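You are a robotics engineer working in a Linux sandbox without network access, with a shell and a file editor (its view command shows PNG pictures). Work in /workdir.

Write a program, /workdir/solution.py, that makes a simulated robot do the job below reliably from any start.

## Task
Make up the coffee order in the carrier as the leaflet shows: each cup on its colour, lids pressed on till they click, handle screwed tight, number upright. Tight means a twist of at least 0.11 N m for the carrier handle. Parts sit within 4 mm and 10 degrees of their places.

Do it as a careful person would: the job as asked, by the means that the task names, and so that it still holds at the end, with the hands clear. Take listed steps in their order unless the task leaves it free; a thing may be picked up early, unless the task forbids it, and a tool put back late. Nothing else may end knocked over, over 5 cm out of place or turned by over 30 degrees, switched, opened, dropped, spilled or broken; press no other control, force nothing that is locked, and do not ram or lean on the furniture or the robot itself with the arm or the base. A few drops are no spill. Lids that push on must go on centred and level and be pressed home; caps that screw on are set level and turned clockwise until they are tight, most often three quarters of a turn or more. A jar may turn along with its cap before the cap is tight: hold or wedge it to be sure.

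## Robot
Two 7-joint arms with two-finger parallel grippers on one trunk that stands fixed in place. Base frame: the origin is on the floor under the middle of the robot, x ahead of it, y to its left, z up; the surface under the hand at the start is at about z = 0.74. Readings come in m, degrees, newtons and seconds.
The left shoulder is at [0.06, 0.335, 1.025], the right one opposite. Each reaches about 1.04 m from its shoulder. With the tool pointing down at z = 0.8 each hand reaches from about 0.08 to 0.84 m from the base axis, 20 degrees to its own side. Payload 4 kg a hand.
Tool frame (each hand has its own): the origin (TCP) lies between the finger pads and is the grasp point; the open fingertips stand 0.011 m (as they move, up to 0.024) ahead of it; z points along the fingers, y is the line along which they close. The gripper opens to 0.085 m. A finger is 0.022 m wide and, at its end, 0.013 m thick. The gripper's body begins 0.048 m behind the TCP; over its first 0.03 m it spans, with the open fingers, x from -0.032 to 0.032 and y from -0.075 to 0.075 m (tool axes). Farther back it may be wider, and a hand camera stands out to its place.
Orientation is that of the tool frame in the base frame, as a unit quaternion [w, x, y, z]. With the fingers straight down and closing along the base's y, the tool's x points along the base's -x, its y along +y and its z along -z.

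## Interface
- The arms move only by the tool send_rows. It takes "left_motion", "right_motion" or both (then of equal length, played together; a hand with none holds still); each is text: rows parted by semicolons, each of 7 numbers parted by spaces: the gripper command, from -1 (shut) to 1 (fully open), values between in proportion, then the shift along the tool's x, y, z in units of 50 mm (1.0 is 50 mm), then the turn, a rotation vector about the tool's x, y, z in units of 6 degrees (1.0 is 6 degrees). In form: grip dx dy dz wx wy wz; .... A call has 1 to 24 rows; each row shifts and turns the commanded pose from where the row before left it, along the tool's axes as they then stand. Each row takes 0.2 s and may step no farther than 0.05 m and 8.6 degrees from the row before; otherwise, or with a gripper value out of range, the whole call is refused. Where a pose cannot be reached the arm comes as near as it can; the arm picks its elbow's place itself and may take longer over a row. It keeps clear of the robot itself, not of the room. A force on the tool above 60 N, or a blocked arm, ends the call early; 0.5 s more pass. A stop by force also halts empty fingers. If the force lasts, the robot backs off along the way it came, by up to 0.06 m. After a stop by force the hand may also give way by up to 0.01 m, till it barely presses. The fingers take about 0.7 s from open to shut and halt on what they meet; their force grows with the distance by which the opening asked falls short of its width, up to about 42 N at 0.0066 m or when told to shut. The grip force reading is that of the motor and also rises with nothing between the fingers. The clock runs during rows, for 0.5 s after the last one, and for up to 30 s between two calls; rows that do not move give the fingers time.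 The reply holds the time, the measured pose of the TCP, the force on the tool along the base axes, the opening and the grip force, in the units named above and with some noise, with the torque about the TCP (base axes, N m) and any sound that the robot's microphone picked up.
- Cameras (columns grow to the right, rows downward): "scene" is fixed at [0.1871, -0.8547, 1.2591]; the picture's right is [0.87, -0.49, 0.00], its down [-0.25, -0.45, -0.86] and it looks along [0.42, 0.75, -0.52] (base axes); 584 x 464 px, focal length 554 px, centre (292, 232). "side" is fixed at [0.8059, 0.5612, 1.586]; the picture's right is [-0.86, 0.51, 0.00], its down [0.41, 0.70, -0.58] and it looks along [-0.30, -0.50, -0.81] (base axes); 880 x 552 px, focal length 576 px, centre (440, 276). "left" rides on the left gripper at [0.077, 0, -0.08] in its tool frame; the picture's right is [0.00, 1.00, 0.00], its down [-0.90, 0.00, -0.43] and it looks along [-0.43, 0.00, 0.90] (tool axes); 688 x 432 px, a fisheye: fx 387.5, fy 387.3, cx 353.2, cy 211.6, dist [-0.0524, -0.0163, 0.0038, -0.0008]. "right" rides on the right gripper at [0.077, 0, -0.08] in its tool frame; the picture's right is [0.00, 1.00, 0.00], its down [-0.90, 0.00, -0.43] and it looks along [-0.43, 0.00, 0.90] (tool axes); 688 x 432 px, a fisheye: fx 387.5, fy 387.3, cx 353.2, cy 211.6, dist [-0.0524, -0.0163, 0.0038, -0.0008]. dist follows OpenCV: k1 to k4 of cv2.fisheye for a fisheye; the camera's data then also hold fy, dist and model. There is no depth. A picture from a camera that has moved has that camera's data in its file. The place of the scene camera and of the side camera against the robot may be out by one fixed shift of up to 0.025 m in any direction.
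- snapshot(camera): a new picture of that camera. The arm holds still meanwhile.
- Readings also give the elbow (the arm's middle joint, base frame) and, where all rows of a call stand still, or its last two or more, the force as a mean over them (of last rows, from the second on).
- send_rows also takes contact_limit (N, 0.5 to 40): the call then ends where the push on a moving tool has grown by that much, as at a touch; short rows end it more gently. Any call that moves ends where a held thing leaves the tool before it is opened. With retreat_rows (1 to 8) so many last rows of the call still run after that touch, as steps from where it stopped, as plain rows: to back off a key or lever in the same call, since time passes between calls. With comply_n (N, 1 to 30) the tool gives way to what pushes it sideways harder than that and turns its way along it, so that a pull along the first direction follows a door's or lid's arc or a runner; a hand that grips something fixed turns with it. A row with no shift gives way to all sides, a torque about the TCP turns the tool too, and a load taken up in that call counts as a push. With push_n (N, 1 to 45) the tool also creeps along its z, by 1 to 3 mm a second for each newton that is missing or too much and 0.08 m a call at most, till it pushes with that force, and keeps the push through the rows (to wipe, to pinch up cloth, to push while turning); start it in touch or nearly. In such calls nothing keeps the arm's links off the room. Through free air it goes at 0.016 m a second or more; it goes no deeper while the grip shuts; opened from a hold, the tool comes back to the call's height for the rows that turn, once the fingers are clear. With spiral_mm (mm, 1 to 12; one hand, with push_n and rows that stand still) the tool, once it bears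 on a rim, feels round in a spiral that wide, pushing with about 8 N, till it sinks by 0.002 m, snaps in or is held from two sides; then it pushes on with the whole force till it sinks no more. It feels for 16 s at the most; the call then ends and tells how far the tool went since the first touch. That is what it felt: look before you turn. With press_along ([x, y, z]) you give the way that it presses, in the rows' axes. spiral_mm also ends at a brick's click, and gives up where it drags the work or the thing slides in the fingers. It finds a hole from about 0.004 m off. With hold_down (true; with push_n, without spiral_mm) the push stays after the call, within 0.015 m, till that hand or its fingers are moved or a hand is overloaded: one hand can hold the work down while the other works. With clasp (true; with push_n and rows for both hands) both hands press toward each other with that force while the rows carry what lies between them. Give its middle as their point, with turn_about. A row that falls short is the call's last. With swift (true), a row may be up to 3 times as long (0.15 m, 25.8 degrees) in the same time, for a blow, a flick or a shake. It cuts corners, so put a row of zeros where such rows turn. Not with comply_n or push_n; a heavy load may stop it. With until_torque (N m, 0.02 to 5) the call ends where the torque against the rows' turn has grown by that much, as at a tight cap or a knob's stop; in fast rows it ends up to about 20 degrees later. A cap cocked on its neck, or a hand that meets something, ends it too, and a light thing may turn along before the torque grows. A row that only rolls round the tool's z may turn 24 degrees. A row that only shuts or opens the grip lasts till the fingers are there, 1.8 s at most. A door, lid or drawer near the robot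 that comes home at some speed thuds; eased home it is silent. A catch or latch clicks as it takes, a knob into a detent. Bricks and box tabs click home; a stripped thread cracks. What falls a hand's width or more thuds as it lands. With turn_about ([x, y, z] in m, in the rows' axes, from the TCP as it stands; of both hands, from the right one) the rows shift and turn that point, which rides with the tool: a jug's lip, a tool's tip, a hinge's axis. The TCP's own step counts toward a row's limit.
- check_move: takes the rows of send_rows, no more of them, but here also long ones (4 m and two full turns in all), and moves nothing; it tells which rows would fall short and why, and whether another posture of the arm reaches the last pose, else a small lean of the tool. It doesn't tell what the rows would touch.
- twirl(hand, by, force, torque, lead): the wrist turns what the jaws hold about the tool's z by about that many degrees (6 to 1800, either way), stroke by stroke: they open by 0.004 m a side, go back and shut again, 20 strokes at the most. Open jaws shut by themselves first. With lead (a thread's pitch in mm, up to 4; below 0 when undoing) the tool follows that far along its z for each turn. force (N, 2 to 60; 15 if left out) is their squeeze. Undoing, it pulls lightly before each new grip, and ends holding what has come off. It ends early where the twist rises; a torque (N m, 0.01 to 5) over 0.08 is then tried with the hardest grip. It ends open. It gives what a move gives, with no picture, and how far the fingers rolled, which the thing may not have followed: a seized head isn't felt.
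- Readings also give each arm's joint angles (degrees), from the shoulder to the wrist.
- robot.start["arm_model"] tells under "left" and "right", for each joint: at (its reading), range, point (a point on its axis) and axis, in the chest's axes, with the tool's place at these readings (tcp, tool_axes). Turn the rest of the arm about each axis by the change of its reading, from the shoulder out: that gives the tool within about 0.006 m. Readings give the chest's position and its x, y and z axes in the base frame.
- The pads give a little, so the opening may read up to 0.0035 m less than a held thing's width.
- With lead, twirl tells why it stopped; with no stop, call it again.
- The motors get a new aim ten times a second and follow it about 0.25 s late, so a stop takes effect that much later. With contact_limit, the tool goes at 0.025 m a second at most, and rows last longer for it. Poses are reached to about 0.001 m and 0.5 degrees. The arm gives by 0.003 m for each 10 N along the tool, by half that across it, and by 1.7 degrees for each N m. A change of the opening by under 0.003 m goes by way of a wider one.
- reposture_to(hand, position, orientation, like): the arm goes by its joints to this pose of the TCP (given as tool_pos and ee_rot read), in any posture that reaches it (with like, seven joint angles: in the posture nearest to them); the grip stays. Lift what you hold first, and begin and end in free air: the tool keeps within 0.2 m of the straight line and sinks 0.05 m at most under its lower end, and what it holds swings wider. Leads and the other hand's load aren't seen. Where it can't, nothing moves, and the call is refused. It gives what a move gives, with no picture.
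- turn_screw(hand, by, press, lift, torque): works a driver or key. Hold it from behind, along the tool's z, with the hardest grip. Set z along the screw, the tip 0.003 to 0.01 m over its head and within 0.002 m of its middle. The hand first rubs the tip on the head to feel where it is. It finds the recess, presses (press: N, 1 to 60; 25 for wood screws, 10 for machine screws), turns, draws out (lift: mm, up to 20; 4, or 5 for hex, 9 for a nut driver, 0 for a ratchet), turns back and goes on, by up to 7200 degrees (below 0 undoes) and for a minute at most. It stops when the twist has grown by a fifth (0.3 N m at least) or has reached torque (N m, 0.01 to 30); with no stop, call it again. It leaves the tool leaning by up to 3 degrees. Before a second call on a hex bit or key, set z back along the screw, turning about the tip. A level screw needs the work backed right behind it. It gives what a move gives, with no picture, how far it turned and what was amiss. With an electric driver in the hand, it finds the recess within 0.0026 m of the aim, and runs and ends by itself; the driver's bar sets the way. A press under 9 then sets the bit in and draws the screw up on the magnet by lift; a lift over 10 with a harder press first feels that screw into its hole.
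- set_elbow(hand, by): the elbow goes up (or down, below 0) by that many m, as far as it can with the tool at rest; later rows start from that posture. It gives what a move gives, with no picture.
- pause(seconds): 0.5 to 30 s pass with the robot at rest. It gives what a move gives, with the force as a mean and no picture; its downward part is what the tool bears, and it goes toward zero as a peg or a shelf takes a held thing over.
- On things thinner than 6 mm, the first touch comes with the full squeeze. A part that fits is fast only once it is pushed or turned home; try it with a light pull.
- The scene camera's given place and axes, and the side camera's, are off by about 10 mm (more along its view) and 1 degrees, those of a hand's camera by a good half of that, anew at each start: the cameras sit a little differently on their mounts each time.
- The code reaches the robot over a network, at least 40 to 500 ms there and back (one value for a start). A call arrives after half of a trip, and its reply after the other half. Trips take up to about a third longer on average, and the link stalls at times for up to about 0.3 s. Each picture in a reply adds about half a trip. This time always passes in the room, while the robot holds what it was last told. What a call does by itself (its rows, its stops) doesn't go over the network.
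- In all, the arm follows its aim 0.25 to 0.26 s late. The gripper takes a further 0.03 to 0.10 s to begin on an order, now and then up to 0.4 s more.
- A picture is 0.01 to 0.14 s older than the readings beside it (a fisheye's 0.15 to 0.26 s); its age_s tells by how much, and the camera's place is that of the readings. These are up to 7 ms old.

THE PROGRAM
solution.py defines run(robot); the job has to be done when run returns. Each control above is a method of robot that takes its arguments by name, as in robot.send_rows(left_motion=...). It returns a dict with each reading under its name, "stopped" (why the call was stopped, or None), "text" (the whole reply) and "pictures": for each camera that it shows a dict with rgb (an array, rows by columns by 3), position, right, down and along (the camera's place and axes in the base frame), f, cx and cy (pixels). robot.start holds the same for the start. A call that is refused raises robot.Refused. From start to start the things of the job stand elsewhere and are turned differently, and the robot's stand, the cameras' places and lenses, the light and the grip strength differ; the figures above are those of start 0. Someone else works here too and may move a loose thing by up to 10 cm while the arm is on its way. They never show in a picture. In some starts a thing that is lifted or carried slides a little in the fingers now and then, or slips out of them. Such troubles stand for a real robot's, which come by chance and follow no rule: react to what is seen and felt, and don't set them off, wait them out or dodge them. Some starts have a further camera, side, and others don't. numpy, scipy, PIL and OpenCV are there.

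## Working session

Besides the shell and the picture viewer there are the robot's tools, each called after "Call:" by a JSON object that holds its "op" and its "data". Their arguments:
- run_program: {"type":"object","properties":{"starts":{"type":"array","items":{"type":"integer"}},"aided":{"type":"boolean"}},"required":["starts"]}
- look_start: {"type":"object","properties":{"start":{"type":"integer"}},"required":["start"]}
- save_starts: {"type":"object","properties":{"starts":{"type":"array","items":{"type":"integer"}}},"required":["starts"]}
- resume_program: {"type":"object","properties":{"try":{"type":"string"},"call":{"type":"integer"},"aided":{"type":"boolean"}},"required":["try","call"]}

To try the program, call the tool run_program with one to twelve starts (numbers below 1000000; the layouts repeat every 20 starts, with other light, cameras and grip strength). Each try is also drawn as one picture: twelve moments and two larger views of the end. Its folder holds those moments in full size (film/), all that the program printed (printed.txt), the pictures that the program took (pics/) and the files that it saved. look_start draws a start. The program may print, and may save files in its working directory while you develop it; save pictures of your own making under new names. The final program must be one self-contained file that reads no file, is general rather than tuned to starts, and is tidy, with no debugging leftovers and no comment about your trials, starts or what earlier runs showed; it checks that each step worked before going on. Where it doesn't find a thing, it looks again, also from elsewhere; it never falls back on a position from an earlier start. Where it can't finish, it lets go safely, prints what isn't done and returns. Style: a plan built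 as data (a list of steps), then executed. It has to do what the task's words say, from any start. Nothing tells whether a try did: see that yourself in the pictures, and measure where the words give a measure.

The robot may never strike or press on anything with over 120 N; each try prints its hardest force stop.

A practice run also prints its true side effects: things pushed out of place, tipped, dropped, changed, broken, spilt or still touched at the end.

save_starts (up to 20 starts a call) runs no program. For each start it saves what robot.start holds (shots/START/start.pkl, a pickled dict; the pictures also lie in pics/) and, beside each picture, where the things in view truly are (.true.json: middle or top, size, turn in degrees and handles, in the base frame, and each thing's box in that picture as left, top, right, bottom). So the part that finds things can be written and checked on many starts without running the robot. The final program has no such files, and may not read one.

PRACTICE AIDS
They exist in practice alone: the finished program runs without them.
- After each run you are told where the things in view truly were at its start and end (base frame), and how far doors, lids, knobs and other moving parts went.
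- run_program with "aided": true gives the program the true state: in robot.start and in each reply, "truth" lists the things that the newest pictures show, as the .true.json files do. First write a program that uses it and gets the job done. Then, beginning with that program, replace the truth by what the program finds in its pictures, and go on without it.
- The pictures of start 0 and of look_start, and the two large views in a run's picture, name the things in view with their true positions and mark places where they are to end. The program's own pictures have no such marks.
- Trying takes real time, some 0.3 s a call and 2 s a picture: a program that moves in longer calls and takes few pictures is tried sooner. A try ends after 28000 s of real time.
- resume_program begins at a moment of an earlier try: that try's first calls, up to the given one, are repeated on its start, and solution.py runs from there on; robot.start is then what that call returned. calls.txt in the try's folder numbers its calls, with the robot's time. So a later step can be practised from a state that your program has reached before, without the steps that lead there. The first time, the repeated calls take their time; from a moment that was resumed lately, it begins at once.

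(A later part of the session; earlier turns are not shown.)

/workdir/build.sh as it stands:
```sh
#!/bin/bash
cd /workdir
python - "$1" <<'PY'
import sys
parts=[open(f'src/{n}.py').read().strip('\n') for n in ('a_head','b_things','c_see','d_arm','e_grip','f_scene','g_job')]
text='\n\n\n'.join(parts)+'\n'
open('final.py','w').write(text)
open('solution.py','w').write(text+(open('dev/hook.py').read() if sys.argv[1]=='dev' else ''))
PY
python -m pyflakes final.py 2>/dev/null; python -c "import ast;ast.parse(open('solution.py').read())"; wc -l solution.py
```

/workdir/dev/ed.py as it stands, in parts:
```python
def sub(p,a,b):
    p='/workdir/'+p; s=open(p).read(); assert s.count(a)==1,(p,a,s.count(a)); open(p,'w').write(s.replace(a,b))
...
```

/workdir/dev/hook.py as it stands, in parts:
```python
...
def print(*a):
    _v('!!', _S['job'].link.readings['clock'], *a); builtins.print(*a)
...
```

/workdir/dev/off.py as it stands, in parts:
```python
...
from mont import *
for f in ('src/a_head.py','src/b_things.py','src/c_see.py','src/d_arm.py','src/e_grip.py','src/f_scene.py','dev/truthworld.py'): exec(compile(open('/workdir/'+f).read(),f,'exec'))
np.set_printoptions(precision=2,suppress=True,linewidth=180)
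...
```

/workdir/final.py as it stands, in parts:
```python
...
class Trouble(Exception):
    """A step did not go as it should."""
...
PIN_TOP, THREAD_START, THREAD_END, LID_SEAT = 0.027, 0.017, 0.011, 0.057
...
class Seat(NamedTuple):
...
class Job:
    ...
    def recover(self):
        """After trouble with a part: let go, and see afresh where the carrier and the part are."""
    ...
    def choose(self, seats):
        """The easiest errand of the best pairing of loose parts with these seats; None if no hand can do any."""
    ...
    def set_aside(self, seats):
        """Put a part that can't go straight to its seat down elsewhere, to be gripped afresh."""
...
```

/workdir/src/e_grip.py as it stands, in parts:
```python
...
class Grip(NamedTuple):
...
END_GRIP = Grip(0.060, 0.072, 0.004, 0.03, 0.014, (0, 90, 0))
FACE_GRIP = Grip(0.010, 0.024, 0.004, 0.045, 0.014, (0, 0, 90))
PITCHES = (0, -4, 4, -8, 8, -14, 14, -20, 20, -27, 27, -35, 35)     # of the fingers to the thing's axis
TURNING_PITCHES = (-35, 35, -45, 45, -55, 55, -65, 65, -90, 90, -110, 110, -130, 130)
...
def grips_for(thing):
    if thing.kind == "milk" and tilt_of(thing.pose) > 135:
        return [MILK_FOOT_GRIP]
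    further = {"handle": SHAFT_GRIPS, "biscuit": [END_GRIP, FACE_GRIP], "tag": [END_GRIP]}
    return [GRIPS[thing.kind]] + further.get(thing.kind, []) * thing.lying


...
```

```bash
cd /workdir && cat src/g_job.py
```

```text
# ---------------------------------------------------------------- the job

ATTEMPTS = 10           # at each step of the plan
NEAR = 0.035            # the last look is taken from this far over a grip or a seat's rim
HIGH = 0.31             # a hand this far over the table passes the leaflet too
PLAY = 0.004            # how far a part may sit off the middle of its seat
TIGHT = 0.16            # N m
PRESS = 10              # N, on the handle while it is turned
THREAD_LEAD = 0.002
STROKE_ROLL = 135       # a stroke on the handle rolls the wrist from this angle to its opposite
OVERVIEW = ((0.39, 0.13, 10), (0.68, 0.13, 25), (0.70, 0.42, 25), (0.38, 0.42, 5))   # x, y to the hand's own side, pitch
CALIBRATION = ((0.27, -125, 0), (0.26, -40, 25), (0.33, 45, 0), (0.27, 130, -15))    # distance, heading, pitch
DETOUR_YAWS = (-30, 0, 30, 150, 180, 210)    # with these a hand leans to the side as it turns a part over
TOPPLING_TILT = 100     # from which a part that stood on its head settles on its side
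TOPPLING_SPIN = 45      # from which one that stood on its long edge settles flat
NUDGES = np.array([(0, 0), (-1, 0), (1, 0), (0, 1), (0, -1), (-2, 0), (2, 0)]) * 0.0018


class Seat(NamedTuple):
    kind: str
    place: tuple        # of the part's foot, in the carrier's axes
    entry: float        # how far over that place the part first meets anything
    colour: str = ""    # of the cup


@dataclass
class Errand:
    """A part on its way to its seat."""
    thing: Thing
    seat: Seat
    transfer: Transfer
    refuge: Thing = None        # the part as it is to be put down if it doesn't go to the seat
    hold: np.ndarray = None     # its pose in the tool frame when it was gripped
    view: View = None           # the hand's view of it then


def heard_click(reply):
    return any(sound in reply["text"] for sound in ("snap", "click"))


class Job:
    def __init__(self, robot):
        self.link = Link(robot)
        self.arms = [Arm(self.link, side) for side in ("left", "right")]
        self.scene = Scene()
        self.views = []         # the latest ones from high up
        self.errand = None
        self.failures = []      # the errands that went wrong
        self.attempt = 0

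    # ------------------------------------------------------------ moving and looking

    @property
    def aside(self):
        """The side to which this attempt shifts its views."""
        return (0, 1, -1)[self.attempt % 3]

    def go(self, arm, goal, floor, depth=0.0):
        relief = self.scene.relief(arm.load)
        if not arm.travel(goal, relief, floor, depth):
            if not arm.load:
                arm.untangle(self.parking(arm))
            if not arm.travel(goal, relief, floor, depth):
                raise Trouble(f"the {arm.side} hand has no clear way")

    def rise(self, arm):
        arm.straight(at_height(arm.pose, max(arm.pose[2, 3], self.scene.table_z + HOVER)), 0.04)

    def parking(self, arm):
        return tool_pose((0.42, 0.5 * arm.outward, self.scene.table_z + HIGH + 0.01), 25 * arm.outward)

    def park(self, arm):
        goal = self.parking(arm)
        if gap(arm.pose, goal) > 0.08:
            self.go(arm, goal, goal[2, 3])

    def make_ready(self, arm):
        """Get the other arm out of the way, and this one into a posture from which it can move freely."""
        self.park(self.arms[arm is self.arms[0]])
        if arm.tangled:
            arm.untangle(self.parking(arm))

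    def look(self, arm):
        return View(self.link.call("snapshot", camera=arm.side)["pictures"][arm.side], arm, self.arms)

    def look_at(self, arm, target, distance, heading, pitch, height=HOVER):
        """A list with a view of the target from about the wished place; empty if the hand can't get there."""
        self.make_ready(arm)
        relief, floor = self.scene.relief(), self.scene.table_z + height
        changes = np.stack(np.meshgrid((0, 0.04, 0.08, 0.14), np.arange(-60, 61, 15), np.arange(-30, 31, 10)), -1).reshape(-1, 3)
        changes = changes[np.argsort(np.linalg.norm(changes / (0.04, 20, 10), axis=1))]
        poses = viewpoints(target, *(changes + (distance, heading, pitch)).T)
        poses = poses[(poses[:, 2, 3] >= floor) & (arm.posture(poses)[0] > 8)]
        for pose in poses[relief.room(up(poses, -0.03), arm.opening) >= Relief.MARGINS[-1]][:4]:
            if arm.travel(pose, relief, floor):
                return [self.look(arm)]
        return []

    def overview(self):
        """Views of the whole table; each further attempt takes them from other places."""
        turn = 40 * self.aside
        distance, height = (0.36, HOVER) if self.attempt and self.scene.all("leaflet") else (0.42, HIGH)
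        views = []
        for arm in self.arms:
            arm.opening = FULL_OPENING
            own = [view for x, y, pitch in OVERVIEW for view in
                   self.look_at(arm, (x, y * arm.outward, self.scene.table_z), distance, turn * arm.outward, pitch, height)]
            if not own:
                raise Trouble(f"the {arm.side} hand can't look over the table")
            arm.table_shade = table_shade(own)
            views += own
        return views

    # ------------------------------------------------------------ finding things

    def find_carrier(self):
        """Find the carrier and the leaflet behind it, and calibrate both hand cameras on the carrier."""
        scene = self.scene = Scene()
        for arm in self.arms:
            arm.mount, arm.calibrated = np.eye(4), False
        self.views = self.overview()
        for kind in ("carrier", "leaflet"):
            scene.things += scene.search(kind, self.views, TABLE_AREA)
            if not scene.all(kind):
                raise Trouble(f"the {kind} is not to be seen")
        carrier, leaflet = scene.things
        heights = []
        for arm in self.arms[::-1]:
            views = [view for distance, turn, pitch in CALIBRATION for view in
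                     self.look_at(arm, carrier.middle, distance, arm.azimuth(carrier.pose) + turn + 10 * self.attempt, pitch)]
            result = calibrate(arm, views, carrier, [leaflet]) if len(views) > 2 else Fit(0.0, np.eye(4))
            if result.support < 0.65:
                raise Trouble(f"the {arm.side} camera could not be calibrated")
            result.move([carrier])
            arm.calibrated = True
            heights.append(carrier.pose[2, 3])
            self.views += views
        scene.table_z = carrier.pose[2, 3] = float(np.mean(heights))
        if not any(scene.find_again(leaflet, self.views, area) for area in (around(leaflet.pose, reach=0.06), TABLE_AREA)):
            raise Trouble("the leaflet is not to be seen")

    def find_parts(self):
        if self.attempt:
            self.views = self.views[-8:] + self.overview()
        if not self.scene.take_stock(self.views):
            raise Trouble("not every part has been seen")
        self.views = []

    def locate(self, arm, thing, last, seat=None):
        """Find a thing: where it was, round there and the last pose, in its seat, or anywhere on the table."""
        scene, views = self.scene, []
        area = around(thing.pose, last)
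        target = at_height(frame((*area.mean(1), 0)), scene.table_z)
        for turn in np.add((0, 70, -70), 25 * self.aside):
            views += self.look_at(arm, target[:3, 3], 0.27 + gap(thing.pose, last) / 2, arm.azimuth(target) + turn, 10)
            if views and (scene.confirm(thing, views) or scene.find_again(thing, views, area)):
                return
        if views and seat and gap(self.pose_in(seat), last) < 0.15:
            elsewhere = thing.pose, thing.base
            thing.pose, thing.base = self.pose_in(seat), scene.carrier
            if any(scene.confirm(thing, [view]) for view in views):
                return
            thing.pose, thing.base = elsewhere
        if not scene.find_again(thing, self.overview(), TABLE_AREA):
            raise Trouble(f"the {thing.name} is not to be seen")

    def check_on(self, thing, view):
        """Correct the thing's pose and notice what has been moved near it; whether the view bears the thing out."""
        scene = self.scene
        for stray in scene.strays(view, thing.pose):
            if stray is thing or scene.find_again(stray, [view], around(stray.pose)):
                raise Trouble(f"the {stray.name} has been moved")
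        if thing.base:
            scene.track(thing.base, [view])
        return scene.track(thing, [view])

    # ------------------------------------------------------------ gripping and letting go

    def seize(self, arm, thing, grip, take):
        """Come down on the thing in two stages, looking before each, and close the fingers on it."""
        scene, reach, hover = self.scene, inverse(thing.pose) @ take, self.scene.table_z + HOVER

        def aim():
            return at_height(levelled(thing.pose @ reach), take[2, 3])

        self.make_ready(arm)
        arm.opening = grip.opening
        self.go(arm, at_height(take, hover), hover, hover - take[2, 3])
        self.check_on(thing, self.look(arm))
        arm.straight(up(aim(), NEAR), 0.04, rest=2)
        if not self.check_on(thing, self.look(arm)):
            raise Trouble(f"the {thing.name} is not under the hand")
        if scene.relief(thing).room(up(aim(), 0.001)[None], grip.opening)[0] < 0:
            raise Trouble(f"there is no room for the fingers round the {thing.name}")
        arm.settle(up(aim(), NEAR), 0.0012)
        if arm.straight(aim(), 0.02, contact_limit=6)["stopped"]:
            raise Trouble(f"the fingers touched something beside the {thing.name}")
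        arm.settle(aim(), 0.001)
        if thing.kind == "tag" and thing.lying:     # so thin that the fingertips must close along the table
            arm.straight(up(aim(), -0.008), 0.002, contact_limit=2)
            arm.straight(up(arm.pose, 0.001))
        arm.set_opening(grip.width - grip.squeeze)
        if not arm.holding or abs(arm.width - grip.width) > 0.0035:
            raise Trouble(f"the fingers did not close on the {thing.name}")

    def release(self, arm, grip):
        arm.load = None
        arm.set_opening(grip.opening)
        arm.straight(up(arm.pose, NEAR), rest=2)

    def pick_up(self, errand):
        thing, (_, arm, grip, take, stance, _) = errand.thing, errand.transfer
        self.errand, thing.pose = errand, stance
        self.seize(arm, thing, grip, take)
        errand.refuge, errand.view = replace(thing), self.look(arm)
        arm.hold = errand.hold = pinched(inverse(arm.pose) @ thing.pose, grip)
        arm.load, thing.base = thing, None

    def let_go(self):
        """End the errand with empty hands; a part that is still held is put down by touch, a lost one lies near the hand."""
        arm, grip, refuge = self.errand.transfer.arm, self.errand.transfer.grip, self.errand.refuge
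        if arm.load:
            if arm.holding:
                goal = levelled(refuge.pose @ inverse(arm.hold))
                arm.travel(up(goal, NEAR), self.scene.relief(arm.load), arm.pose[2, 3] + SLIDE, NEAR)
                arm.straight(at_height(arm.pose, goal[2, 3] - 0.008), 0.01, contact_limit=3)
            if gap(at_height(arm.pose, 0), at_height(refuge.pose, 0)) > 0.1:
                refuge = replace(refuge, pose=upright(*arm.pose[:2, 3], self.scene.table_z), base=None)
            arm.load.pose, arm.load.base = refuge.pose, refuge.base
        self.release(arm, grip)
        self.rise(arm)

    def recover(self):
        """After trouble with a part: let go, and see afresh where the carrier and the part are."""
        if self.errand:
            arm, thing = self.errand.transfer.arm, self.errand.thing
            last = arm.pose
            self.let_go()
            for base in {self.scene.carrier, thing.base} - {None}:
                self.locate(arm, base, base.pose)
            self.locate(arm, thing, last, self.errand.seat)
            self.failures.append(self.errand)
            self.errand = None

    # ------------------------------------------------------------ bringing parts to their seats

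    def cup_under(self, seat):
        return [cup for cup in self.scene.all("cup") if seat.kind == "lid" and cup.colour == seat.colour]

    def pose_in(self, seat):
        pose = self.scene.carrier.pose @ upright(*seat.place)
        for cup in self.cup_under(seat):
            pose[:2, 3] = cup.pose[:2, 3]
        return pose

    def loose(self, kind):
        return [thing for thing in self.scene.all(kind) if not thing.seat]

    def ways(self, thing, rests, relief):
        """The transfers of the thing to any of these poses; a lying biscuit may be taken by either end."""
        stances = [thing.pose] + [thing.reversed] * (thing.kind == "biscuit" and thing.lying)
        return [way for stance in stances for way in transfers(self.arms, replace(thing, pose=stance), rests, relief)]

    def ways_in(self, thing, seat, relief):
        return self.ways(thing, self.pose_in(seat) @ spins(thing.kind), relief) if thing.colour in ("", seat.colour) else []

    def choose(self, seats):
        """The easiest errand of the best pairing of loose parts with these seats; None if no hand can do any."""
        def worth(errand):
            if errand is None:
                return -100.0
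            return errand.transfer.score - 2 * sum(
                failed.thing is errand.thing and np.linalg.norm(turn_between(failed.transfer.take, errand.transfer.take)) < 5
                for failed in self.failures)

        parts, best = self.loose(seats[0].kind), {}
        for thing in parts:
            relief = self.scene.relief(thing)
            for seat in seats:
                errands = (Errand(thing, seat, way) for way in self.ways_in(thing, seat, relief))
                best[thing, seat] = max(errands, key=worth, default=None)
        pairings = ([best[pair] for pair in zip(parts, order)] for order in permutations(seats))
        return max(max(pairings, key=lambda errands: sum(map(worth, errands))), key=worth)

    def detour(self, thing, seats):
        """An errand to a clear spot from which the part can go to a seat, or on which it lies ready to be stood up."""
        relief, spots = self.scene.relief(thing), self.scene.clear_spots(thing)[:60]
        tilt, stances = round(tilt_of(thing.pose)), [(0, 0)]
        if tilt > 45:
            stances += [(tilt, 0), (tilt, TOPPLING_SPIN)] if thing.lying else [(TOPPLING_TILT, 0)]
        for (tilt, spin), spot in product(stances, spots):
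            rest = resting(thing.kind, self.scene.table_z + 0.002, tilt, spin)
            rests = np.array([upright(*spot, 0, yaw) @ shifted(rest.pose, rest.middle * (-1, -1, 0)) for yaw in DETOUR_YAWS])
            way = max(self.ways(thing, rests, relief), key=lambda way: way.score, default=None)
            if way and (tilt or any(self.ways_in(replace(thing, pose=way.rest), seat, relief) for seat in seats)):
                return Errand(thing, None, way)
        raise Trouble(f"no hand can bring the {thing.name} to its place")

    def set_aside(self, seats):
        """Put a part that can't go straight to its seat down elsewhere, to be gripped afresh."""
        parts = self.loose(seats[0].kind)
        errand = self.detour(parts[self.attempt % len(parts)], seats)
        self.pick_up(errand)
        errand.refuge = replace(errand.thing, pose=errand.transfer.rest)
        self.recover()
        raise Trouble(f"the {errand.thing.name} had to be set aside first")

    def regard_load(self, errand):
        """See how the part lies in the fingers and where its seat is."""
        thing, arm, grip = errand.thing, errand.transfer.arm, errand.transfer.grip
        if not arm.holding:
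            raise Trouble(f"the {thing.name} has slipped out")
        view = self.look(arm)
        thing.pose = arm.pose @ errand.hold
        self.scene.track_held(thing, errand.view, view, arm.pose, grip)
        arm.hold = inverse(arm.pose) @ thing.pose
        if not self.scene.track(self.scene.carrier, [view]):
            raise Trouble("the carrier is not under the hand")
        for cup in self.cup_under(errand.seat):
            self.scene.track(cup, [view], spread=0.0005)    # the lid may hide nearly all of it

    def feel_way_in(self, arm, seat, goal):
        """Lower the part by touch to the goal; whether it went in. A lid is pressed until it clicks."""
        reply = arm.straight(up(goal, seat.entry + 0.002), 0.01, contact_limit=3)
        if not reply["stopped"]:
            arm.settle(up(goal, seat.entry + 0.002))
            reply = arm.straight(up(goal, -0.012), 0.01 if seat.kind == "lid" else 0.004, contact_limit=3)
        inside = bool(reply["stopped"]) and arm.holding and arm.pose[2, 3] - goal[2, 3] < seat.entry / 2
        if seat.kind != "lid":
            return inside
        for force in (10, 20):
            if inside and not heard_click(reply):
                reply = arm.send([arm.row()] * 6, push_n=force)
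        return heard_click(reply)

    def lower(self, errand, spin):
        """Carry the part over its seat and put it in with this spin, trying again beside a rim that it meets."""
        seat, arm = errand.seat, errand.transfer.arm

        def aim():
            return levelled(self.pose_in(seat) @ spin @ inverse(arm.hold))

        self.go(arm, up(aim(), seat.entry + NEAR), arm.pose[2, 3] + SLIDE, seat.entry + NEAR)
        for nudge in NUDGES:
            self.regard_load(errand)
            goal = shifted(aim(), tool_pose((0, 0, 0), heading_of(arm.pose))[:3, :2] @ nudge)
            if self.feel_way_in(arm, seat, goal):
                return
            arm.straight(up(goal, seat.entry + NEAR), rest=2)
        raise Trouble(f"the {errand.thing.name} does not go into its place")

    def fill(self, *seats):
        """Bring a part to each of the seats."""
        while empty := [seat for seat in seats if seat not in self.scene.filled]:
            errand = self.choose(empty) or self.set_aside(empty)
            thing, seat, arm = errand.thing, errand.seat, errand.transfer.arm
            spin = inverse(self.pose_in(seat)) @ errand.transfer.rest
            self.pick_up(errand)
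            self.lower(errand, spin)
            thing.pose, thing.base = self.pose_in(seat) @ spin, self.scene.carrier
            thing.pose[:2, 3] = (arm.pose @ arm.hold)[:2, 3]
            self.release(arm, GRIPS[thing.kind])
            if not self.sits_in(thing, seat, [self.look(arm)]):
                raise Trouble(f"the {thing.name} did not stay in its place")
            self.rise(arm)
            thing.seat, self.errand = seat, None

    def sits_in(self, thing, seat, views):
        self.scene.track(self.scene.carrier, views)
        return self.scene.track(thing, views) and tilt_of(thing.pose) < 8 \
            and np.linalg.norm((thing.pose - self.pose_in(seat))[:2, 3]) < PLAY

    # ------------------------------------------------------------ the handle

    def twist(self, arm):
        """The torque against clockwise turning, as a mean of several readings."""
        readings = [arm.reading("moment")[2]]
        while len(readings) < 4 and np.mean(readings) > 0.04:
            self.link.call("pause", seconds=0.5)
            readings.append(arm.reading("moment")[2])
        return float(np.mean(readings))

    def stroke(self, arm, handle):
        """Turn the gripped handle while pressing it down, which holds the carrier still; whether it is tight."""
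        twist, small_steps = 0.0, 0
        for _ in range(30):
            rows, before = int((arm.roll + STROKE_ROLL) / 5), arm.roll
            if twist > TIGHT or rows < 1:
                break
            if arm.reading("contact_force")[2] < 0.6 * PRESS:
                arm.send([arm.row()] * 6, push_n=PRESS)
            if small_steps > 0 or twist > 0.05:
                arm.send([arm.row(turn=(0, 0, 2.5))], push_n=PRESS)
                small_steps -= 1
            elif arm.send([arm.row(turn=(0, 0, 5))] * min(rows, 24), push_n=PRESS, until_torque=0.08)["stopped"]:
                small_steps = 4
            sunk = handle.pose[2, 3] - THREAD_LEAD * (before - arm.roll) / 360
            handle.pose[2, 3] = max(sunk, self.scene.carrier.pose[2, 3] + THREAD_END)
            twist = self.twist(arm)
        return twist > TIGHT

    def screw(self, seat):
        """Screw the handle down, stroke by stroke, until the twist shows it tight."""
        self.fill(seat)
        scene, handle, grip = self.scene, self.scene.filled[seat], GRIPS["handle"]
        for _ in range(7):
            transfer = winding_grip(self.arms, handle, scene.relief(handle), STROKE_ROLL)
            self.errand = Errand(handle, seat, transfer)
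            self.seize(transfer.arm, handle, grip, transfer.take)
            tight = self.stroke(transfer.arm, handle)
            self.release(transfer.arm, grip)
            view = self.look(transfer.arm)
            self.rise(transfer.arm)
            self.errand = None
            if tight:
                scene.track(scene.carrier, [view])
                fit([handle], [view], scene.things, (0.002, 0.002, 0.003, 0, 0, 0)).move([handle])
                if handle.pose[2, 3] - scene.carrier.pose[2, 3] > (THREAD_START + THREAD_END) / 2:
                    raise Trouble("the handle binds before it is down")
                return
        raise Trouble("the handle does not get tight")

    # ------------------------------------------------------------ the end

    def inspect(self):
        """Look at the finished order from three sides."""
        carrier = self.scene.carrier
        arm = self.arms[int(carrier.pose[1, 3] < 0)]
        arm.opening = FULL_OPENING
        views = [view for turn in (-110, 0, 110) for view in
                 self.look_at(arm, carrier.middle, 0.3, arm.azimuth(carrier.pose) + turn + 25 * self.attempt, 10, HOVER + 0.02)]
        amiss = [thing.name for seat, thing in self.scene.filled.items()
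                 if seat.kind in COVERED and not (views and self.sits_in(thing, seat, views))]
        if amiss:
            raise Trouble(f"not seen in place: {', '.join(amiss)}")

    def carry_out(self, step):
        """Do a step of the plan, recovering from trouble; whether it got done."""
        for self.attempt in range(step.attempts):
            try:
                self.recover()
                step.action(self, *step.seats)
                return True
            except Trouble as trouble:
                print(f"{step.title}: {trouble}")
        return False

    def withdraw(self):
        """Leave both hands empty and well clear."""
        try:
            if self.errand:
                self.let_go()
            for arm in self.arms:
                self.park(arm)
        except Trouble as trouble:
            print(f"withdraw: {trouble}")


class Step(NamedTuple):
    title: str
    action: object
    seats: list = ()
    attempts: int = ATTEMPTS


HANDLE_SEAT = Seat("handle", (0, 0, THREAD_START), 0.013)
COVERED = ("handle", "lid", "biscuit", "tag")

PLAN = [
    Step("find the carrier", Job.find_carrier, attempts=4),
    Step("find the parts", Job.find_parts, attempts=4),
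    Step("set the handle on its thread", Job.fill, [HANDLE_SEAT]),
    Step("screw the handle tight", Job.screw, [HANDLE_SEAT], attempts=4),
    Step("put in the milk portions", Job.fill, [Seat("milk", (0, side * MILK_WELL_Y, FLOOR_Z), 0.014) for side in (1, -1)]),
    Step("put each cup on its colour", Job.fill,
         [Seat("cup", (*well, FLOOR_Z), 0.026, colour) for colour, well in WELLS.items()]),
    Step("press the lids on", Job.fill,
         [Seat("lid", (*well, FLOOR_Z + LID_SEAT), 0.008, colour) for colour, well in WELLS.items()]),
    Step("put in the biscuits", Job.fill,
         [Seat("biscuit", (side * BISCUIT_SLOT_X, SLOT_Y, FLOOR_Z), 0.025) for side in (1, -1)]),
    Step("put in the number tag", Job.fill, [Seat("tag", (0, SLOT_Y, FLOOR_Z), 0.023)]),
    Step("check the finished order", Job.inspect, attempts=2),
]


def run(robot):
    job, remaining = Job(robot), list(PLAN)
    while remaining and job.carry_out(remaining[0]):
        remaining.pop(0)
    job.withdraw()
    print(f"Not done: {'; '.join(step.title for step in remaining)}." if remaining else "The order is made up.")
```

```bash
cd /workdir && cat src/c_see.py; cat dev/hook.py; cat dev/ed.py
```

```text
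# ---------------------------------------------------------------- pictures

CONTRAST = np.float32([[0.33, 1.0, 0.6], [0.33, -1.0, 0.6], [0.33, 0.0, -1.2]])     # brightness and two hues
FAINT_EDGE = 2.0
SHADE = np.float32([[0, 1, 0], [1, -1, -1], [0, 0, 1]])     # logs of green, red by green and blue by green
TABLE, WHITE, BLACK, BROWN, COFFEE, ORANGE, RED, GREEN, BLUE, YELLOW = (1 << i for i in range(10))
COLOURS = {"red": RED, "green": GREEN, "blue": BLUE, "yellow": YELLOW}

# Each paint against the table: its lightness and the range of that, its tint and the range of that.
PAINTS = (
    (TABLE, -0.03, 0.2, (0.0, 0.0), 0.03), (WHITE, 0.03, 0.28, (-0.04, 0.14), 0.05),
    (WHITE, 0.05, 0.2, (-0.15, 0.3), 0.08), (BLACK, -1.05, 0.35, (-0.06, 0.19), 0.07),
    (BROWN, -0.5, 0.3, (0.18, -0.11), 0.06), (COFFEE, -1.5, 0.35, (0.2, -0.05), 0.12),
    (ORANGE, -0.5, 0.4, (0.43, -0.42), 0.13), (ORANGE, -0.25, 0.2, (0.32, -0.15), 0.08),
    (RED, -1.1, 0.5, (0.78, 0.04), 0.16), (GREEN, -0.75, 0.4, (-0.44, -0.18), 0.14),
    (BLUE, -0.95, 0.45, (-0.34, 0.55), 0.12), (YELLOW, -0.4, 0.4, (0.16, -0.75), 0.17))


def sample(image, pixels):
    """The image between its pixels; zero outside it."""
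    flat = np.float32(pixels).reshape(-1, 2)
    padded = np.resize(flat, (len(flat) // 512 + 1, 512, 2))
    values = cv2.remap(image, padded, None, cv2.INTER_LINEAR).reshape(-1, *image.shape[2:])
    return values[:len(flat)].reshape(pixels.shape[:-1] + image.shape[2:])


class View:
    """A picture of a hand camera, with what is needed to look things up in it."""

    def __init__(self, picture, arm, arms):
        self.arm = arm
        self.rgb = np.float32(picture["rgb"])
        axes = np.transpose([picture["right"], picture["down"], picture["along"]])
        self.stated = frame(picture["position"], Rotation.from_matrix(axes).as_rotvec(degrees=True))
        self.focus, self.centre = np.array([picture["f"], picture["fy"]]), np.array([picture["cx"], picture["cy"]])
        self.distortion = [*picture["dist"][::-1], 1.0]
        self.clear = self.free_of_hands(arms)
        contrast = cv2.GaussianBlur(self.rgb, (0, 0), 0.9) @ CONTRAST
        self.slope = np.dstack(np.gradient(contrast, axis=(1, 0)))
        dx, dy = self.slope[..., :3], self.slope[..., 3:]
        self.grain = np.dstack([(dx * dx - dy * dy).sum(-1), 2 * (dx * dy).sum(-1)]) \
            / ((self.slope ** 2).sum(-1, keepdims=True) + FAINT_EDGE ** 2 * 4)

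    @property
    def pose(self):
        return self.stated @ self.arm.mount

    @property
    def eye(self):
        return self.pose[:3, 3]

    def pixels(self, points):
        pose = self.pose
        local = (points - pose[:3, 3]) @ pose[:3, :3]
        radius = np.hypot(local[..., 0], local[..., 1]) + 1e-9
        angle = np.minimum(np.arctan2(radius, local[..., 2]), 1.4)
        return self.centre + self.focus * local[..., :2] * (angle * np.polyval(self.distortion, angle ** 2) / radius)[..., None]

    @property
    def shade(self):
        return np.log(cv2.GaussianBlur(self.rgb, (0, 0), 1.0) + 4) @ SHADE

    @cached_property
    def paints(self):
        """For each pixel, the flag of its paint; none where a hand is in the way."""
        shade = self.shade
        beige = shade[(self.clear > 0) & (np.abs(shade - self.arm.table_shade) < (0.8, 0.05, 0.05)).all(-1)]
        if len(beige) < 50:
            return np.zeros(self.clear.shape, np.uint16)
        shade -= np.median(beige, 0)
        distances = [((shade[..., 0] - light) / light_range) ** 2 + ((shade[..., 1:] - tint) ** 2).sum(-1) / tint_range ** 2
                     + 2 * np.log(light_range * tint_range ** 2) for _, light, light_range, tint, tint_range in PAINTS]
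        return np.uint16([paint for paint, *_ in PAINTS])[np.argmin(distances, 0)] * (self.clear > 0)

    def paint_at(self, points):
        columns, rows = np.moveaxis(np.int32(self.pixels(points) + 0.5), -1, 0)
        return self.paints[rows.clip(0, self.paints.shape[0] - 1), columns.clip(0, self.paints.shape[1] - 1)]

    def free_of_hands(self, arms):
        clear = np.zeros(self.rgb.shape[:2], np.uint8)
        cv2.circle(clear, np.int32(self.centre).tolist(), int(0.95 * self.focus[0]), 1, -1)
        for arm in arms:
            for piece in hand_pieces(arm.width, 0.008)[:8 if arm is self.arm else None]:
                points = apply(arm.pose, piece)
                points = points[unit(points - self.eye) @ self.pose[:3, 2] > 0.35]
                if len(points) > 2 and np.linalg.norm(points - self.eye, axis=1).min() > 0.05:
                    cv2.fillConvexPoly(clear, cv2.convexHull(np.int32(self.pixels(points))), 0)
        across = 9 if self.arm.calibrated else 41
        disc = cv2.getStructuringElement(cv2.MORPH_ELLIPSE, (across, across))
        return np.float32(cv2.erode(clear, disc) & np.pad(np.ones(np.subtract(clear.shape, 8), np.uint8), 4))


def table_shade(views):
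    """The table's shade in these views of one camera: that of most of the area in front of the robot."""
    points = block((0.36, 0.8), (-0.55, 0.55), (TABLE_Z, TABLE_Z), 0.01)
    return np.median(np.vstack([sample(view.shade, view.pixels(points))[sample(view.clear, view.pixels(points)) > 0.99]
                                for view in views]), 0)


def entry(eye, points, thing, margin):
    """The share of the way to each point at which the sight line enters the grown thing; inf if it misses."""
    shares = np.full(len(points), np.inf)
    local = apply(inverse(thing.pose), np.vstack([eye, points]))
    middle, radius = BOUNDS[thing.kind]
    if (np.linalg.norm(np.cross(unit(local[1:] - local[0]), middle - local[0]), axis=1) < radius + margin).any():
        for faces in FACES[thing.kind]:
            outside = local @ faces[:, :3].T + faces[:, 3] - margin
            closing = outside[:1] - outside[1:]
            share = outside[:1] / np.where(closing == 0, 1e-12, closing)
            enters, leaves = np.where(closing >= 0, share, 0).max(1), np.where(closing < 0, share, np.inf).min(1)
            shares = np.where(enters < leaves, np.minimum(shares, enters), shares)
    return shares


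def facing(eye, thing, margin):
    """Scattered points on the side of the grown thing that faces the eye."""
    rays = thing.middle - eye + BOUNDS[thing.kind][1] * np.random.default_rng(0).uniform(-1, 1, (4000, 3))
    shares = entry(eye, eye + rays, thing, margin)
    return (eye + shares[:, None] * rays)[np.isfinite(shares)]


def hidden(eye, points, things):
    """Whether any of the things stands in front of each point."""
    near = 1 - 0.006 / np.linalg.norm(points - eye, axis=1)
    return np.any([near < 0] + [entry(eye, points, thing, 0.002) < near for thing in things], 0)


# ---------------------------------------------------------------- fitting things to their edges

class Edges(NamedTuple):
    """Points on the edges of things that a view shows."""
    view: View
    points: np.ndarray      # in the base frame, before the things are moved
    normals: np.ndarray     # across each edge in the picture
    found: np.ndarray = None


def contour(piece, eye, spacing):
    """Evenly spaced points round a convex piece as it is seen from the eye, and their tangents."""
    towards = unit(piece.mean(0) - eye)
    flat = (piece - eye) / ((piece - eye) @ towards).clip(0.01)[:, None] @ np.linalg.svd(towards[None])[2][1:].T
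    loop = piece[cv2.convexHull(np.float32(flat), returnPoints=False)[:, 0]]
    sides = np.roll(loop, -1, 0) - loop
    ends = np.cumsum(np.linalg.norm(sides, axis=1))
    along = np.arange(0, ends[-1], spacing)
    i = np.searchsorted(ends, along)
    return loop[i] + sides[i] - unit(sides[i]) * (ends[i] - along)[:, None], unit(sides[i])


def edges_of(group, motion, view, others):
    """The edges that the view would show of the group after this motion."""
    eye, kept = apply(inverse(motion), view.eye), []
    for thing in group:
        spacing = 5 * np.linalg.norm(eye - thing.middle) / view.focus[0]
        for pieces, reach in ((OUTLINES[thing.kind], np.inf), (LINES.get(thing.kind), 1.0)):
            if pieces:
                points, tangents = map(np.vstack, zip(*(contour(apply(thing.pose, piece), eye, spacing) for piece in pieces)))
                shown = sample(view.clear, view.pixels(apply(motion, points))) > 0.5
                shown[shown] = entry(eye, points[shown], thing, -0.0003) >= reach
                shown[shown] = ~hidden(eye, points[shown], [other for other in group if other is not thing])
                shown[shown] = ~hidden(view.eye, apply(motion, points[shown]), others)
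                kept.append((points[shown], tangents[shown]))
    points, tangents = map(np.vstack, zip(*kept))
    ahead = view.pixels(apply(motion, points + 1e-4 * tangents)) - view.pixels(apply(motion, points))
    return Edges(view, points, unit(ahead)[:, ::-1] * (1, -1))


def traced(edges, motion, within):
    """The edges with the nearest step in colour across each, where there is one within so many pixels."""
    offsets = np.arange(-within - 0.25, within + 0.26, 0.25)
    pixels, normals = edges.view.pixels(apply(motion, edges.points)), edges.normals[:, None]
    across = pixels[:, None] + offsets[:, None] * normals
    slope = sum(sample(edges.view.slope, across + aside * normals[..., ::-1] * (1, -1)) for aside in (-1.5, 0, 1.5)) / 3
    steep = np.linalg.norm(slope[..., :3] * normals[..., :1] + slope[..., 3:] * normals[..., 1:], axis=-1)
    along = np.linalg.norm(slope[..., :3] * normals[..., 1:] - slope[..., 3:] * normals[..., :1], axis=-1)
    inner = steep[:, 1:-1]
    peaks = (inner > steep[:, :-2]) & (inner >= steep[:, 2:]) & (inner > np.maximum(FAINT_EDGE, 1.6 * along[:, 1:-1]))
    best = (peaks * np.sqrt(inner) * np.exp(-(offsets[1:-1] / within) ** 2)).argmax(1)
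    kept = peaks.any(1)
    return Edges(edges.view, edges.points[kept], edges.normals[kept], across[np.arange(len(best)), best + 1][kept])


def misses(matched, motion):
    """By how many pixels each traced edge lies off the moved things."""
    return np.concatenate([((view.pixels(apply(motion, points)) - found) * normals).sum(1)
                           for view, points, normals, found in matched])


def adjusted(errors, values, scale=0.6):
    """Parameters, each in units of its own uncertainty, that make the pixel errors small."""
    for _ in range(6):
        now = errors(values)
        slopes = np.array([errors(values + step) - now for step in np.eye(len(values)) / 1000]) * 1000
        weighted = slopes / (1 + (now / scale) ** 2) / 4
        values = values - np.linalg.solve(weighted @ slopes.T + np.eye(len(values)), weighted @ now + values)
    return values


class Fit(NamedTuple):
    support: float      # the share of the edges that the pictures bear out
    motion: np.ndarray

    def move(self, group):
        for thing in group:
            thing.pose = self.motion @ thing.pose


def fit(group, views, others, freedom, axes=None, tries=3):
    """The motion that lays the group on its edges. It may shift and turn by about the freedom, in these axes."""
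    axes = frame(group[0].middle) if axes is None else axes
    basis = np.diag(freedom)[np.flatnonzero(freedom)]
    others = [other for other in others if other not in group]
    chance = np.random.default_rng(0)

    def motion(values):
        return axes @ frame(*np.split(values @ basis, 2)) @ inverse(axes)

    def seen(values):
        return [edges for edges in (edges_of(group, motion(values), view, others) for view in views) if len(edges.points)]

    def scattered(values, spread, count):
        """Values round these, in the order of how well they lay the edges along the grain of the pictures."""
        trials = np.vstack([0 * values, spread * chance.normal(size=(count, len(basis)))])
        scores = -0.004 * ((values + trials) ** 2).sum(1)
        every, nudged = seen(values), np.array([motion(values + step) for step in np.eye(len(basis) + 1)[:, 1:] / 100])
        for view, points, normals, _ in every:
            points, normals = (array[::1 + len(array) // 120] for array in (points, normals))
            pixels = view.pixels(apply(nudged, points))
            moves = (pixels[1:] - pixels[0]) * 100
            blur = np.clip(0.12 * spread * np.abs((moves * normals).sum(-1)).mean(1).sum(), 0.5, 3)
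            grain = sample(cv2.GaussianBlur(view.grain, (0, 0), blur), pixels[0] + np.tensordot(trials, moves, 1))
            wanted = np.stack([normals[:, 0] ** 2 - normals[:, 1] ** 2, 2 * normals.prod(1)], 1)
            scores += (grain * wanted).sum((1, 2)) / max(len(points), 30) / len(every)
        return values + trials[np.argsort(-scores)]

    def refined(values):
        for spread in (0.35, 0.12):
            values = scattered(values, spread, 300)[0]
        for within in (3.0, 2.0):
            every = seen(values)
            if not every:
                return -1.0, Fit(0.0, np.eye(4))
            matched = [traced(edges, motion(values), within) for edges in every]
            values = adjusted(lambda v: misses(matched, motion(v)), values)
        support = np.exp(-misses(matched, motion(values)) ** 2 / 3).sum() / (sum(len(edges.points) for edges in every) + 8)
        return support - 0.004 * values @ values, Fit(float(support), motion(values))

    starts = []
    for values in scattered(np.zeros(len(basis)), 1.0, 400 * len(basis))[:100]:
        if len(starts) < tries and all(np.linalg.norm(values - start) > 0.7 for start in starts):
            starts.append(values)
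    return max(map(refined, starts), key=lambda result: result[0])[1]


def slippage(thing, gripped, view, axes):
    """The thing's motion in the fingers since the hand's view of it just gripped.

    It is sought as a shift along x, a slide down z and a turn round y of these axes.
    """
    points = facing(view.eye, thing, 0.0005)
    if thing.kind == "cup":
        points = points[np.linalg.norm(apply(inverse(thing.pose), points) - (0, 0, 0.062), axis=1) > 0.0275]
    points = points[sample(gripped.clear, view.pixels(points)) > 0.5][:800]
    best = np.zeros(3)
    for blur, ticks in ((1.5, (range(-6, 7), range(23), range(-12, 13, 3))), (0.5, [np.linspace(-1.2, 1.2, 9)] * 3)):
        trials = best + np.array(list(product(*ticks)))
        motions = axes @ np.array([frame((x / 1000, 0, -z / 1000), (0, turn, 0)) for x, z, turn in trials]) @ inverse(axes)
        then = sample(cv2.GaussianBlur(gripped.grain, (0, 0), blur), view.pixels(points))
        grain = cv2.GaussianBlur(view.grain, (0, 0), blur) * view.clear[..., None]
        now = np.vstack([sample(grain, view.pixels(apply(some, points))) for some in np.array_split(motions, 9)])
        agreement = (then * now).sum((1, 2)) / np.sqrt((then ** 2).sum() * (now ** 2).sum((1, 2)) + 1)
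        shift, slide, turn = trials.T
        i = np.argmax(agreement - 0.03 * np.log((1 + (shift / (1 + 0.2 * slide)) ** 2) * (1 + turn ** 2 / 2)) - 0.001 * abs(slide))
        best = trials[i]
    return motions[i]


def calibrate(arm, views, carrier, others):
    """Set the camera's place on its mount from views of the carrier; gives the carrier's fit."""
    motions = [fit([carrier], [view], others, (0.008, 0.008, 0.012, 0, 0, 2)).motion for view in views]
    axes, values = frame(carrier.middle), np.zeros(10)

    def adopt(values):
        arm.mount = frame((0.006, 0.006, 0.012) * values[:3], 0.7 * values[3:6])
        return axes @ upright(*(0.02, 0.02, 0.01, 5) * values[6:]) @ inverse(axes)

    for within, scale in ((3.0, 8.0), (3.0, 2.0), (2.0, 0.6), (2.0, 0.6)):
        every = [edges_of([carrier], motion, view, others) for view, motion in zip(views, motions)]
        matched = [traced(edges, motion, within) for edges, motion in zip(every, motions)]
        values = adjusted(lambda v: misses(matched, adopt(v)), values, scale)
        motions = [adopt(values)] * len(views)
    return Fit(float((np.abs(misses(matched, motions[0])) < 1.2).sum() / sum(len(edges.points) for edges in every)), motions[0])


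# ---------------------------------------------------------------- searching by paint

COATS = {"lid": BLACK, "milk": WHITE, "handle": WHITE, "tag": WHITE | BLACK, "biscuit": ORANGE, "caddy": BROWN, "carrier": BROWN,
         "cup": WHITE | BLACK | COFFEE}
SLEEVES = RED | GREEN | BLUE | YELLOW


def pivot_of(thing):
    """The middle of the thing's bulkiest piece."""
    return max(thing.pieces(), key=lambda piece: ConvexHull(piece).volume).mean(0)


def signature(group):
    """Sets of points on top of the group and round it, each with the paints that it should show."""
    base, pivot, chance = group[0], pivot_of(group[0]), np.random.default_rng(0)
    if base.kind == "leaflet":
        foot, lean = np.linspace((-0.2, 0, 0), (0.2, 0, 0), 21), np.array([0, 0.63, 1])
        side = np.linspace(0.01 * lean, 0.08 * lean, 4)
        sets = [(np.vstack([0.02 * lean, foot + 0.008 * lean, side + foot[0], side + foot[-1]]), WHITE),
                (foot - (0, 0.012, 0), ~WHITE), (side + (-0.23, -0.02, 0), ~WHITE), (side + (0.23, -0.02, 0), ~WHITE)]
        return [(apply(base.pose, points), paints) for points, paints in sets]
    if base.kind == "cup":
        mouth, coffee = (np.vstack([(0, 0, z), circle(0.02, z, count=14), circle(0.01, z, count=7)]) for z in (0.052, 0.042))
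        sets = [(mouth, COATS["cup"]), (coffee, COFFEE | SLEEVES), (circle(0.038, 0.061, count=24), TABLE | SLEEVES)]
        return [(apply(base.pose, points), paints) for points, paints in sets]
    above, reach = pivot + (0, 0, 50), 2 * BOUNDS[base.kind][1]
    plan = pivot + np.vstack([(0, 0), chance.uniform(-reach, reach, (6000, 2))]) @ np.eye(2, 3)
    tops = np.array([entry(above, plan, thing, -0.001) for thing in group])
    on = np.isfinite(tops.min(0))
    points = above + tops.min(0)[on, None] * (plan[on] - above)
    paints = np.array([COATS[thing.kind] for thing in group])[tops.argmin(0)[on]]
    if base.kind == "carrier":
        local = apply(inverse(base.pose), points)
        for colour, well in WELLS.items():
            off = np.where(paints == BROWN, np.linalg.norm(local[:, :2] - well, axis=1), 1)
            points[off < 0.013, 2] -= 0.016
            paints = np.where(off < 0.013, COLOURS[colour], np.where(off < 0.036, 0, paints))
    wide = entry(above, plan, base, 0.013)
    beside = np.isfinite(wide) & ~np.isfinite(entry(above, plan, base, 0.007))
    around = above + wide[beside, None] * (plan[beside] - above)
    around[:, 2] = np.median(points[:, 2]) if len(group) == 1 and base.kind in ROUND and not base.lying else pivot[2]
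    return [(points[paints == paint][:24], paint) for paint in dict.fromkeys(paints.tolist()) if paint] + [
        (around[:24], TABLE if COATS[base.kind] == BROWN else TABLE | BROWN)]


def showing(views, points, paints):
    """For each row of points, the share of them that show one of these paints."""
    seen = np.array([view.paint_at(points) for view in views])
    return ((seen & np.uint16(paints & 0xFFFF)) > 0).sum((0, -1)) / ((seen > 0).sum((0, -1)) + 0.3 * points.shape[-2])


def candidates(group, views, area, yaws):
    """Motions that bring the group to places in the area where the paints suggest it, best first."""
    sets = signature(group)
    pivot = sets[0][0][0] * (1, 1, 0)
    stride = max(0.005, BOUNDS[group[0].kind][1] / 20)
    places = np.stack(np.meshgrid(*(np.arange(*span, stride) for span in area), [0]), -1).reshape(-1, 3)
    height = sets[0][0][0, 2]
    places = places[showing(views, places[:, None] + np.vstack([(0, 0, height), circle(0.011, height, count=5)]), sets[0][1]) > 0.2]
    likeness, least = np.ones((len(yaws), len(places))), 0.06 / len(sets)
    for row, yaw in zip(likeness, yaws):
        for points, paints in sets:
            alive = row > least
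            row[alive] *= showing(views, places[alive, None] + apply(upright(0, 0, 0, yaw), points - pivot), paints)
    best = likeness.max(0)
    while best.max(initial=0) > least:
        i = best.argmax()
        yield float(best[i]) ** (2 / len(sets)), upright(*places[i], yaws[likeness[:, i].argmax()]) @ frame(-pivot)
        best[np.linalg.norm(places - places[i], axis=1) < 0.018] = 0


def presence(thing, view, others):
    """The share of the thing's visible side that shows its paint; nan if too little of it is in view to tell."""
    points = facing(view.eye, thing, -0.001)
    seen = view.paint_at(points)
    seen = seen[(seen > 0) & ~hidden(view.eye, points, [other for other in others if other is not thing])]
    paints = COATS[thing.kind] | SLEEVES * (thing.kind == "cup")
    return float(((seen & paints) > 0).mean()) if len(seen) > 0.4 * len(points) else np.nan


def colour_votes(cup, views):
    """How much of each colour the views show on the cup's wall."""
    wall = apply(cup.pose, np.vstack([circle(0.0222 + 0.13 * z, z, count=24) for z in (0.01, 0.02, 0.03, 0.04)]))
    seen = np.concatenate([view.paint_at(wall[entry(view.eye, wall, cup, 0.0) > 1]) for view in views])
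    return [int((seen == paint).sum()) for paint in COLOURS.values()]




# ---- development hook (logging only)
import pickle, builtins, time, traceback
_LOG = open('verbose.txt', 'w'); _SHOTS = []; _S = {}
def _v(*a):
    _LOG.write(' '.join(map(str, a)) + '\n'); _LOG.flush()
def print(*a):
    _v('!!', _S['job'].link.readings['clock'], *a); builtins.print(*a)
def _mm(v): return np.round(np.asarray(v) * 1000, 1)
_KINDS = {'cup carrier': 'carrier', 'carrier handle': 'handle', 'wooden caddy': 'caddy', 'order leaflet': 'leaflet', 'number tag': 'tag', 'wrapped biscuit': 'biscuit', 'milk portion': 'milk', 'espresso lid': 'lid'}
def _err(thing):
    tr = [t for t in _S.get('truth', []) if _KINDS.get(t['name'], 'cup' if 'espresso cup' in t['name'] else '') == thing.kind]
    if not tr: return ''
    t = min(tr, key=lambda t: np.linalg.norm(t['centre'] - thing.middle))
    return f"err {_mm(thing.middle - t['centre'])} tilt {tilt_of(thing.pose):.1f}/{t['tilt']}" + ('' if thing.kind in ROUND else f" yaw {wrap(yaw_of(thing.pose) - t['yaw']):.1f}") + ('' if thing.colour in t['name'] else ' WRONG COLOUR')
def _wrap(cls, name, after=None, before=None):
    f = getattr(cls, name)
    def g(self, *a, **k):
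        pre = before(self, *a, **k) if before else None
        r = f(self, *a, **k)
        if after: after(self, r, pre, *a, **k)
        return r
    setattr(cls, name, g)
def _call(self, r, pre, control, **k):
    if control == 'snapshot':
        _S['truth'] = r.get('truth', []); j = _S['job']; arm = [a for a in j.arms if a.side == k['camera']][0]
        _SHOTS.append(dict(n=len(_SHOTS), clock=self.readings['clock'], side=arm.side, pic=r['pictures'][arm.side], truth=r.get('truth'), tool=arm.pose, width=arm.width, mount=arm.mount, calibrated=arm.calibrated, table_z=j.scene.table_z,
            other=[(a.pose, a.width) for a in j.arms if a is not arm][0], hold=arm.hold if arm.load else None, errand=j.errand and j.scene.things.index(j.errand.thing),
            things=[(t.kind, t.pose.copy(), t.colour, t.base and j.scene.things.index(t.base), t.seat and tuple(t.seat)) for t in j.scene.things]))
        _v('  look', len(_SHOTS) - 1, arm.side, self.readings['clock'], np.round(arm.pose[:3, 3], 3), f'h{heading_of(arm.pose):.0f} p{pitch_of(arm.pose):.0f}', np.int32(arm.reading('joint angles')))
    ex = [l[:90] for l in r['text'].split('\n') if not l.startswith(('left_', 'right_', 'chest', 'clock', 'taken', 'left joints', 'right joints', 'stops so far'))]
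    if ex and not (control == 'check_move' and 'short' not in r['text']): _v('    >', control, self.readings['clock'], [e.split('the force on the tool changed')[0] for e in ex])
_wrap(Link, 'call', _call)
_fit = fit
def fit(*a, **k):
    r = _fit(*a, **k); _S.setdefault('sup', []).append(round(r.support, 2)); return r
def _pre(self, thing, *a, **k): _S['sup'] = []; return thing.middle
def _post(tag): return lambda self, r, pre, thing, *a, **k: _v('    ', tag, thing.name, r, _S['sup'], 'by', _mm(thing.middle - pre), _err(thing))
for _n in ('track', 'track_held', 'find_again'): _wrap(Scene, _n, _post(_n), _pre)
_slide = slippage
def slippage(*a):
    r = _slide(*a); m = inverse(a[3]) @ r @ a[3]; _S['sup'].append(f'slide {np.linalg.norm(m[:3,3])*1000:.1f} x{m[0,3]*1000:.1f} t{tilt_of(m):.1f}'); return r
_cal = calibrate
def calibrate(arm, views, *a):
    r = _cal(arm, views, *a); _v('  calibrated', arm.side, len(views), round(r.support, 2), _mm(arm.mount[:3, 3]), np.round(turn_between(np.eye(4), arm.mount), 2)); return r
_presence = presence
def presence(thing, *a):
    r = _presence(thing, *a)
    if r < 0.3: _v('     presence', thing.name, round(r, 2), _err(thing))
    return r
_wrap(Scene, 'take_stock', lambda self, r, pre, *a: _v('  stock', r, round(self.table_z, 4), ' '.join(f'{t.name}{np.round(t.middle, 3)}' for t in self.things)))
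_wrap(Job, 'choose', lambda self, r, pre, *a: r and _v(r.thing.name, '->', r.seat.colour, r.seat.place, r.transfer.arm.side, f'p{pitch_of(r.transfer.take):.0f} score {r.transfer.score:.1f}', self.link.readings['clock']))
_wrap(Job, 'seize', lambda self, r, pre, arm, *a: _v('    gripped', arm.width, arm.reading('grip_force')))
_wrap(Job, 'detour', lambda self, r, pre, *a: _v('DETOUR', r.thing.name, np.round(r.transfer.rest[:3, 3], 3), f'tilt {tilt_of(r.thing.pose):.0f}>{tilt_of(r.transfer.rest):.0f}', r.transfer.arm.side, f'p{pitch_of(r.transfer.take):.0f} score {r.transfer.score:.1f}'))
_wrap(Job, 'lower', lambda self, r, pre, e, s: _v('    lowered', _mm((e.transfer.arm.pose @ e.transfer.arm.hold - self.pose_in(e.seat))[:3, 3]), self.link.readings['clock']))
_wrap(Job, 'twist', lambda self, r, pre, arm: _v(f'    twist {r:.3f} roll {arm.roll:.0f}', arm.reading('contact_force'), np.round(arm.pose[:3, 3], 4)))
_wrap(Job, '__init__', lambda self, *a: _S.update(job=self))
_run = run
def run(robot):
    try: _run(robot)
    except Exception: _v(traceback.format_exc()); raise
    finally: pickle.dump(_SHOTS, open('log.pkl', 'wb'))
def sub(p,a,b):
    p='/workdir/'+p; s=open(p).read(); assert s.count(a)==1,(p,a,s.count(a)); open(p,'w').write(s.replace(a,b))
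def between(p,a,b,new):
    p='/workdir/'+p; s=open(p).read(); i=s.index(a); j=s.index(b,i) if b else len(s); open(p,'w').write(s[:i]+new+s[j:])
```

```bash
cd /workdir && rm -rf src_bak7 && cp -r src src_bak7 && python - <<'EOF'
import sys; sys.path.insert(0,'dev')
from ed import *
sub('src/e_grip.py','FACE_GRIP = Grip(0.010, 0.024, 0.004, 0.045, 0.014, (0, 0, 90))\n','')
sub('src/e_grip.py','"biscuit": [END_GRIP, FACE_GRIP]','"biscuit": [END_GRIP]')
sub('src/g_job.py','''        self.recover()
        raise Trouble(f"the {errand.thing.name} had to be set aside first")
''','''        self.recover()
''')
sub('src/g_job.py','''            errand = self.choose(empty) or self.set_aside(empty)
''','''            errand = self.choose(empty)
            if errand is None:
                self.set_aside(empty)
                raise Trouble(f"a {empty[0].kind} had to be set aside first")
''')
sub('src/g_job.py','seat.kind in COVERED','seat.kind in IN_PLAIN_VIEW')
sub('src/g_job.py','''HANDLE_SEAT = Seat("handle", (0, 0, THREAD_START), 0.013)
COVERED = ("handle", "lid", "biscuit", "tag")
''','''HANDLE_SEAT = Seat("handle", (0, 0, THREAD_START), 0.013)
''')
sub('src/g_job.py','''NUDGES = np.array(''','''IN_PLAIN_VIEW = ("handle", "lid", "biscuit", "tag")     # once the order is made up
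NUDGES = np.array(''')
EOF
./build.sh dev; awk 'length>130{print FILENAME": "FNR": "length}' src/*.py
python - <<'EOF'
import ast,re
s=open('/workdir/final.py').read()
t=ast.parse(s)
names=set()
for n in ast.walk(t):
    if isinstance(n,(ast.FunctionDef,ast.ClassDef)): names.add(n.name)
    if isinstance(n,ast.Name) and isinstance(n.ctx,ast.Store): names.add(n.id)
    if isinstance(n,ast.Attribute) and isinstance(n.ctx,ast.Store): names.add(n.attr)
    if isinstance(n,ast.arg): names.add(n.arg)
    if isinstance(n,ast.alias): names.add(n.asname or n.name)
print([n for n in names if len(re.findall(r'\b'+re.escape(n)+r'\b',s))<2])
EOF
```

```text
1786 solution.py
src/c_see.py: 273: 131
src/c_see.py: 353: 132
src/e_grip.py: 65: 131
src/e_grip.py: 111: 131
src/f_scene.py: 176: 132
['yaw_of', 'run']
```

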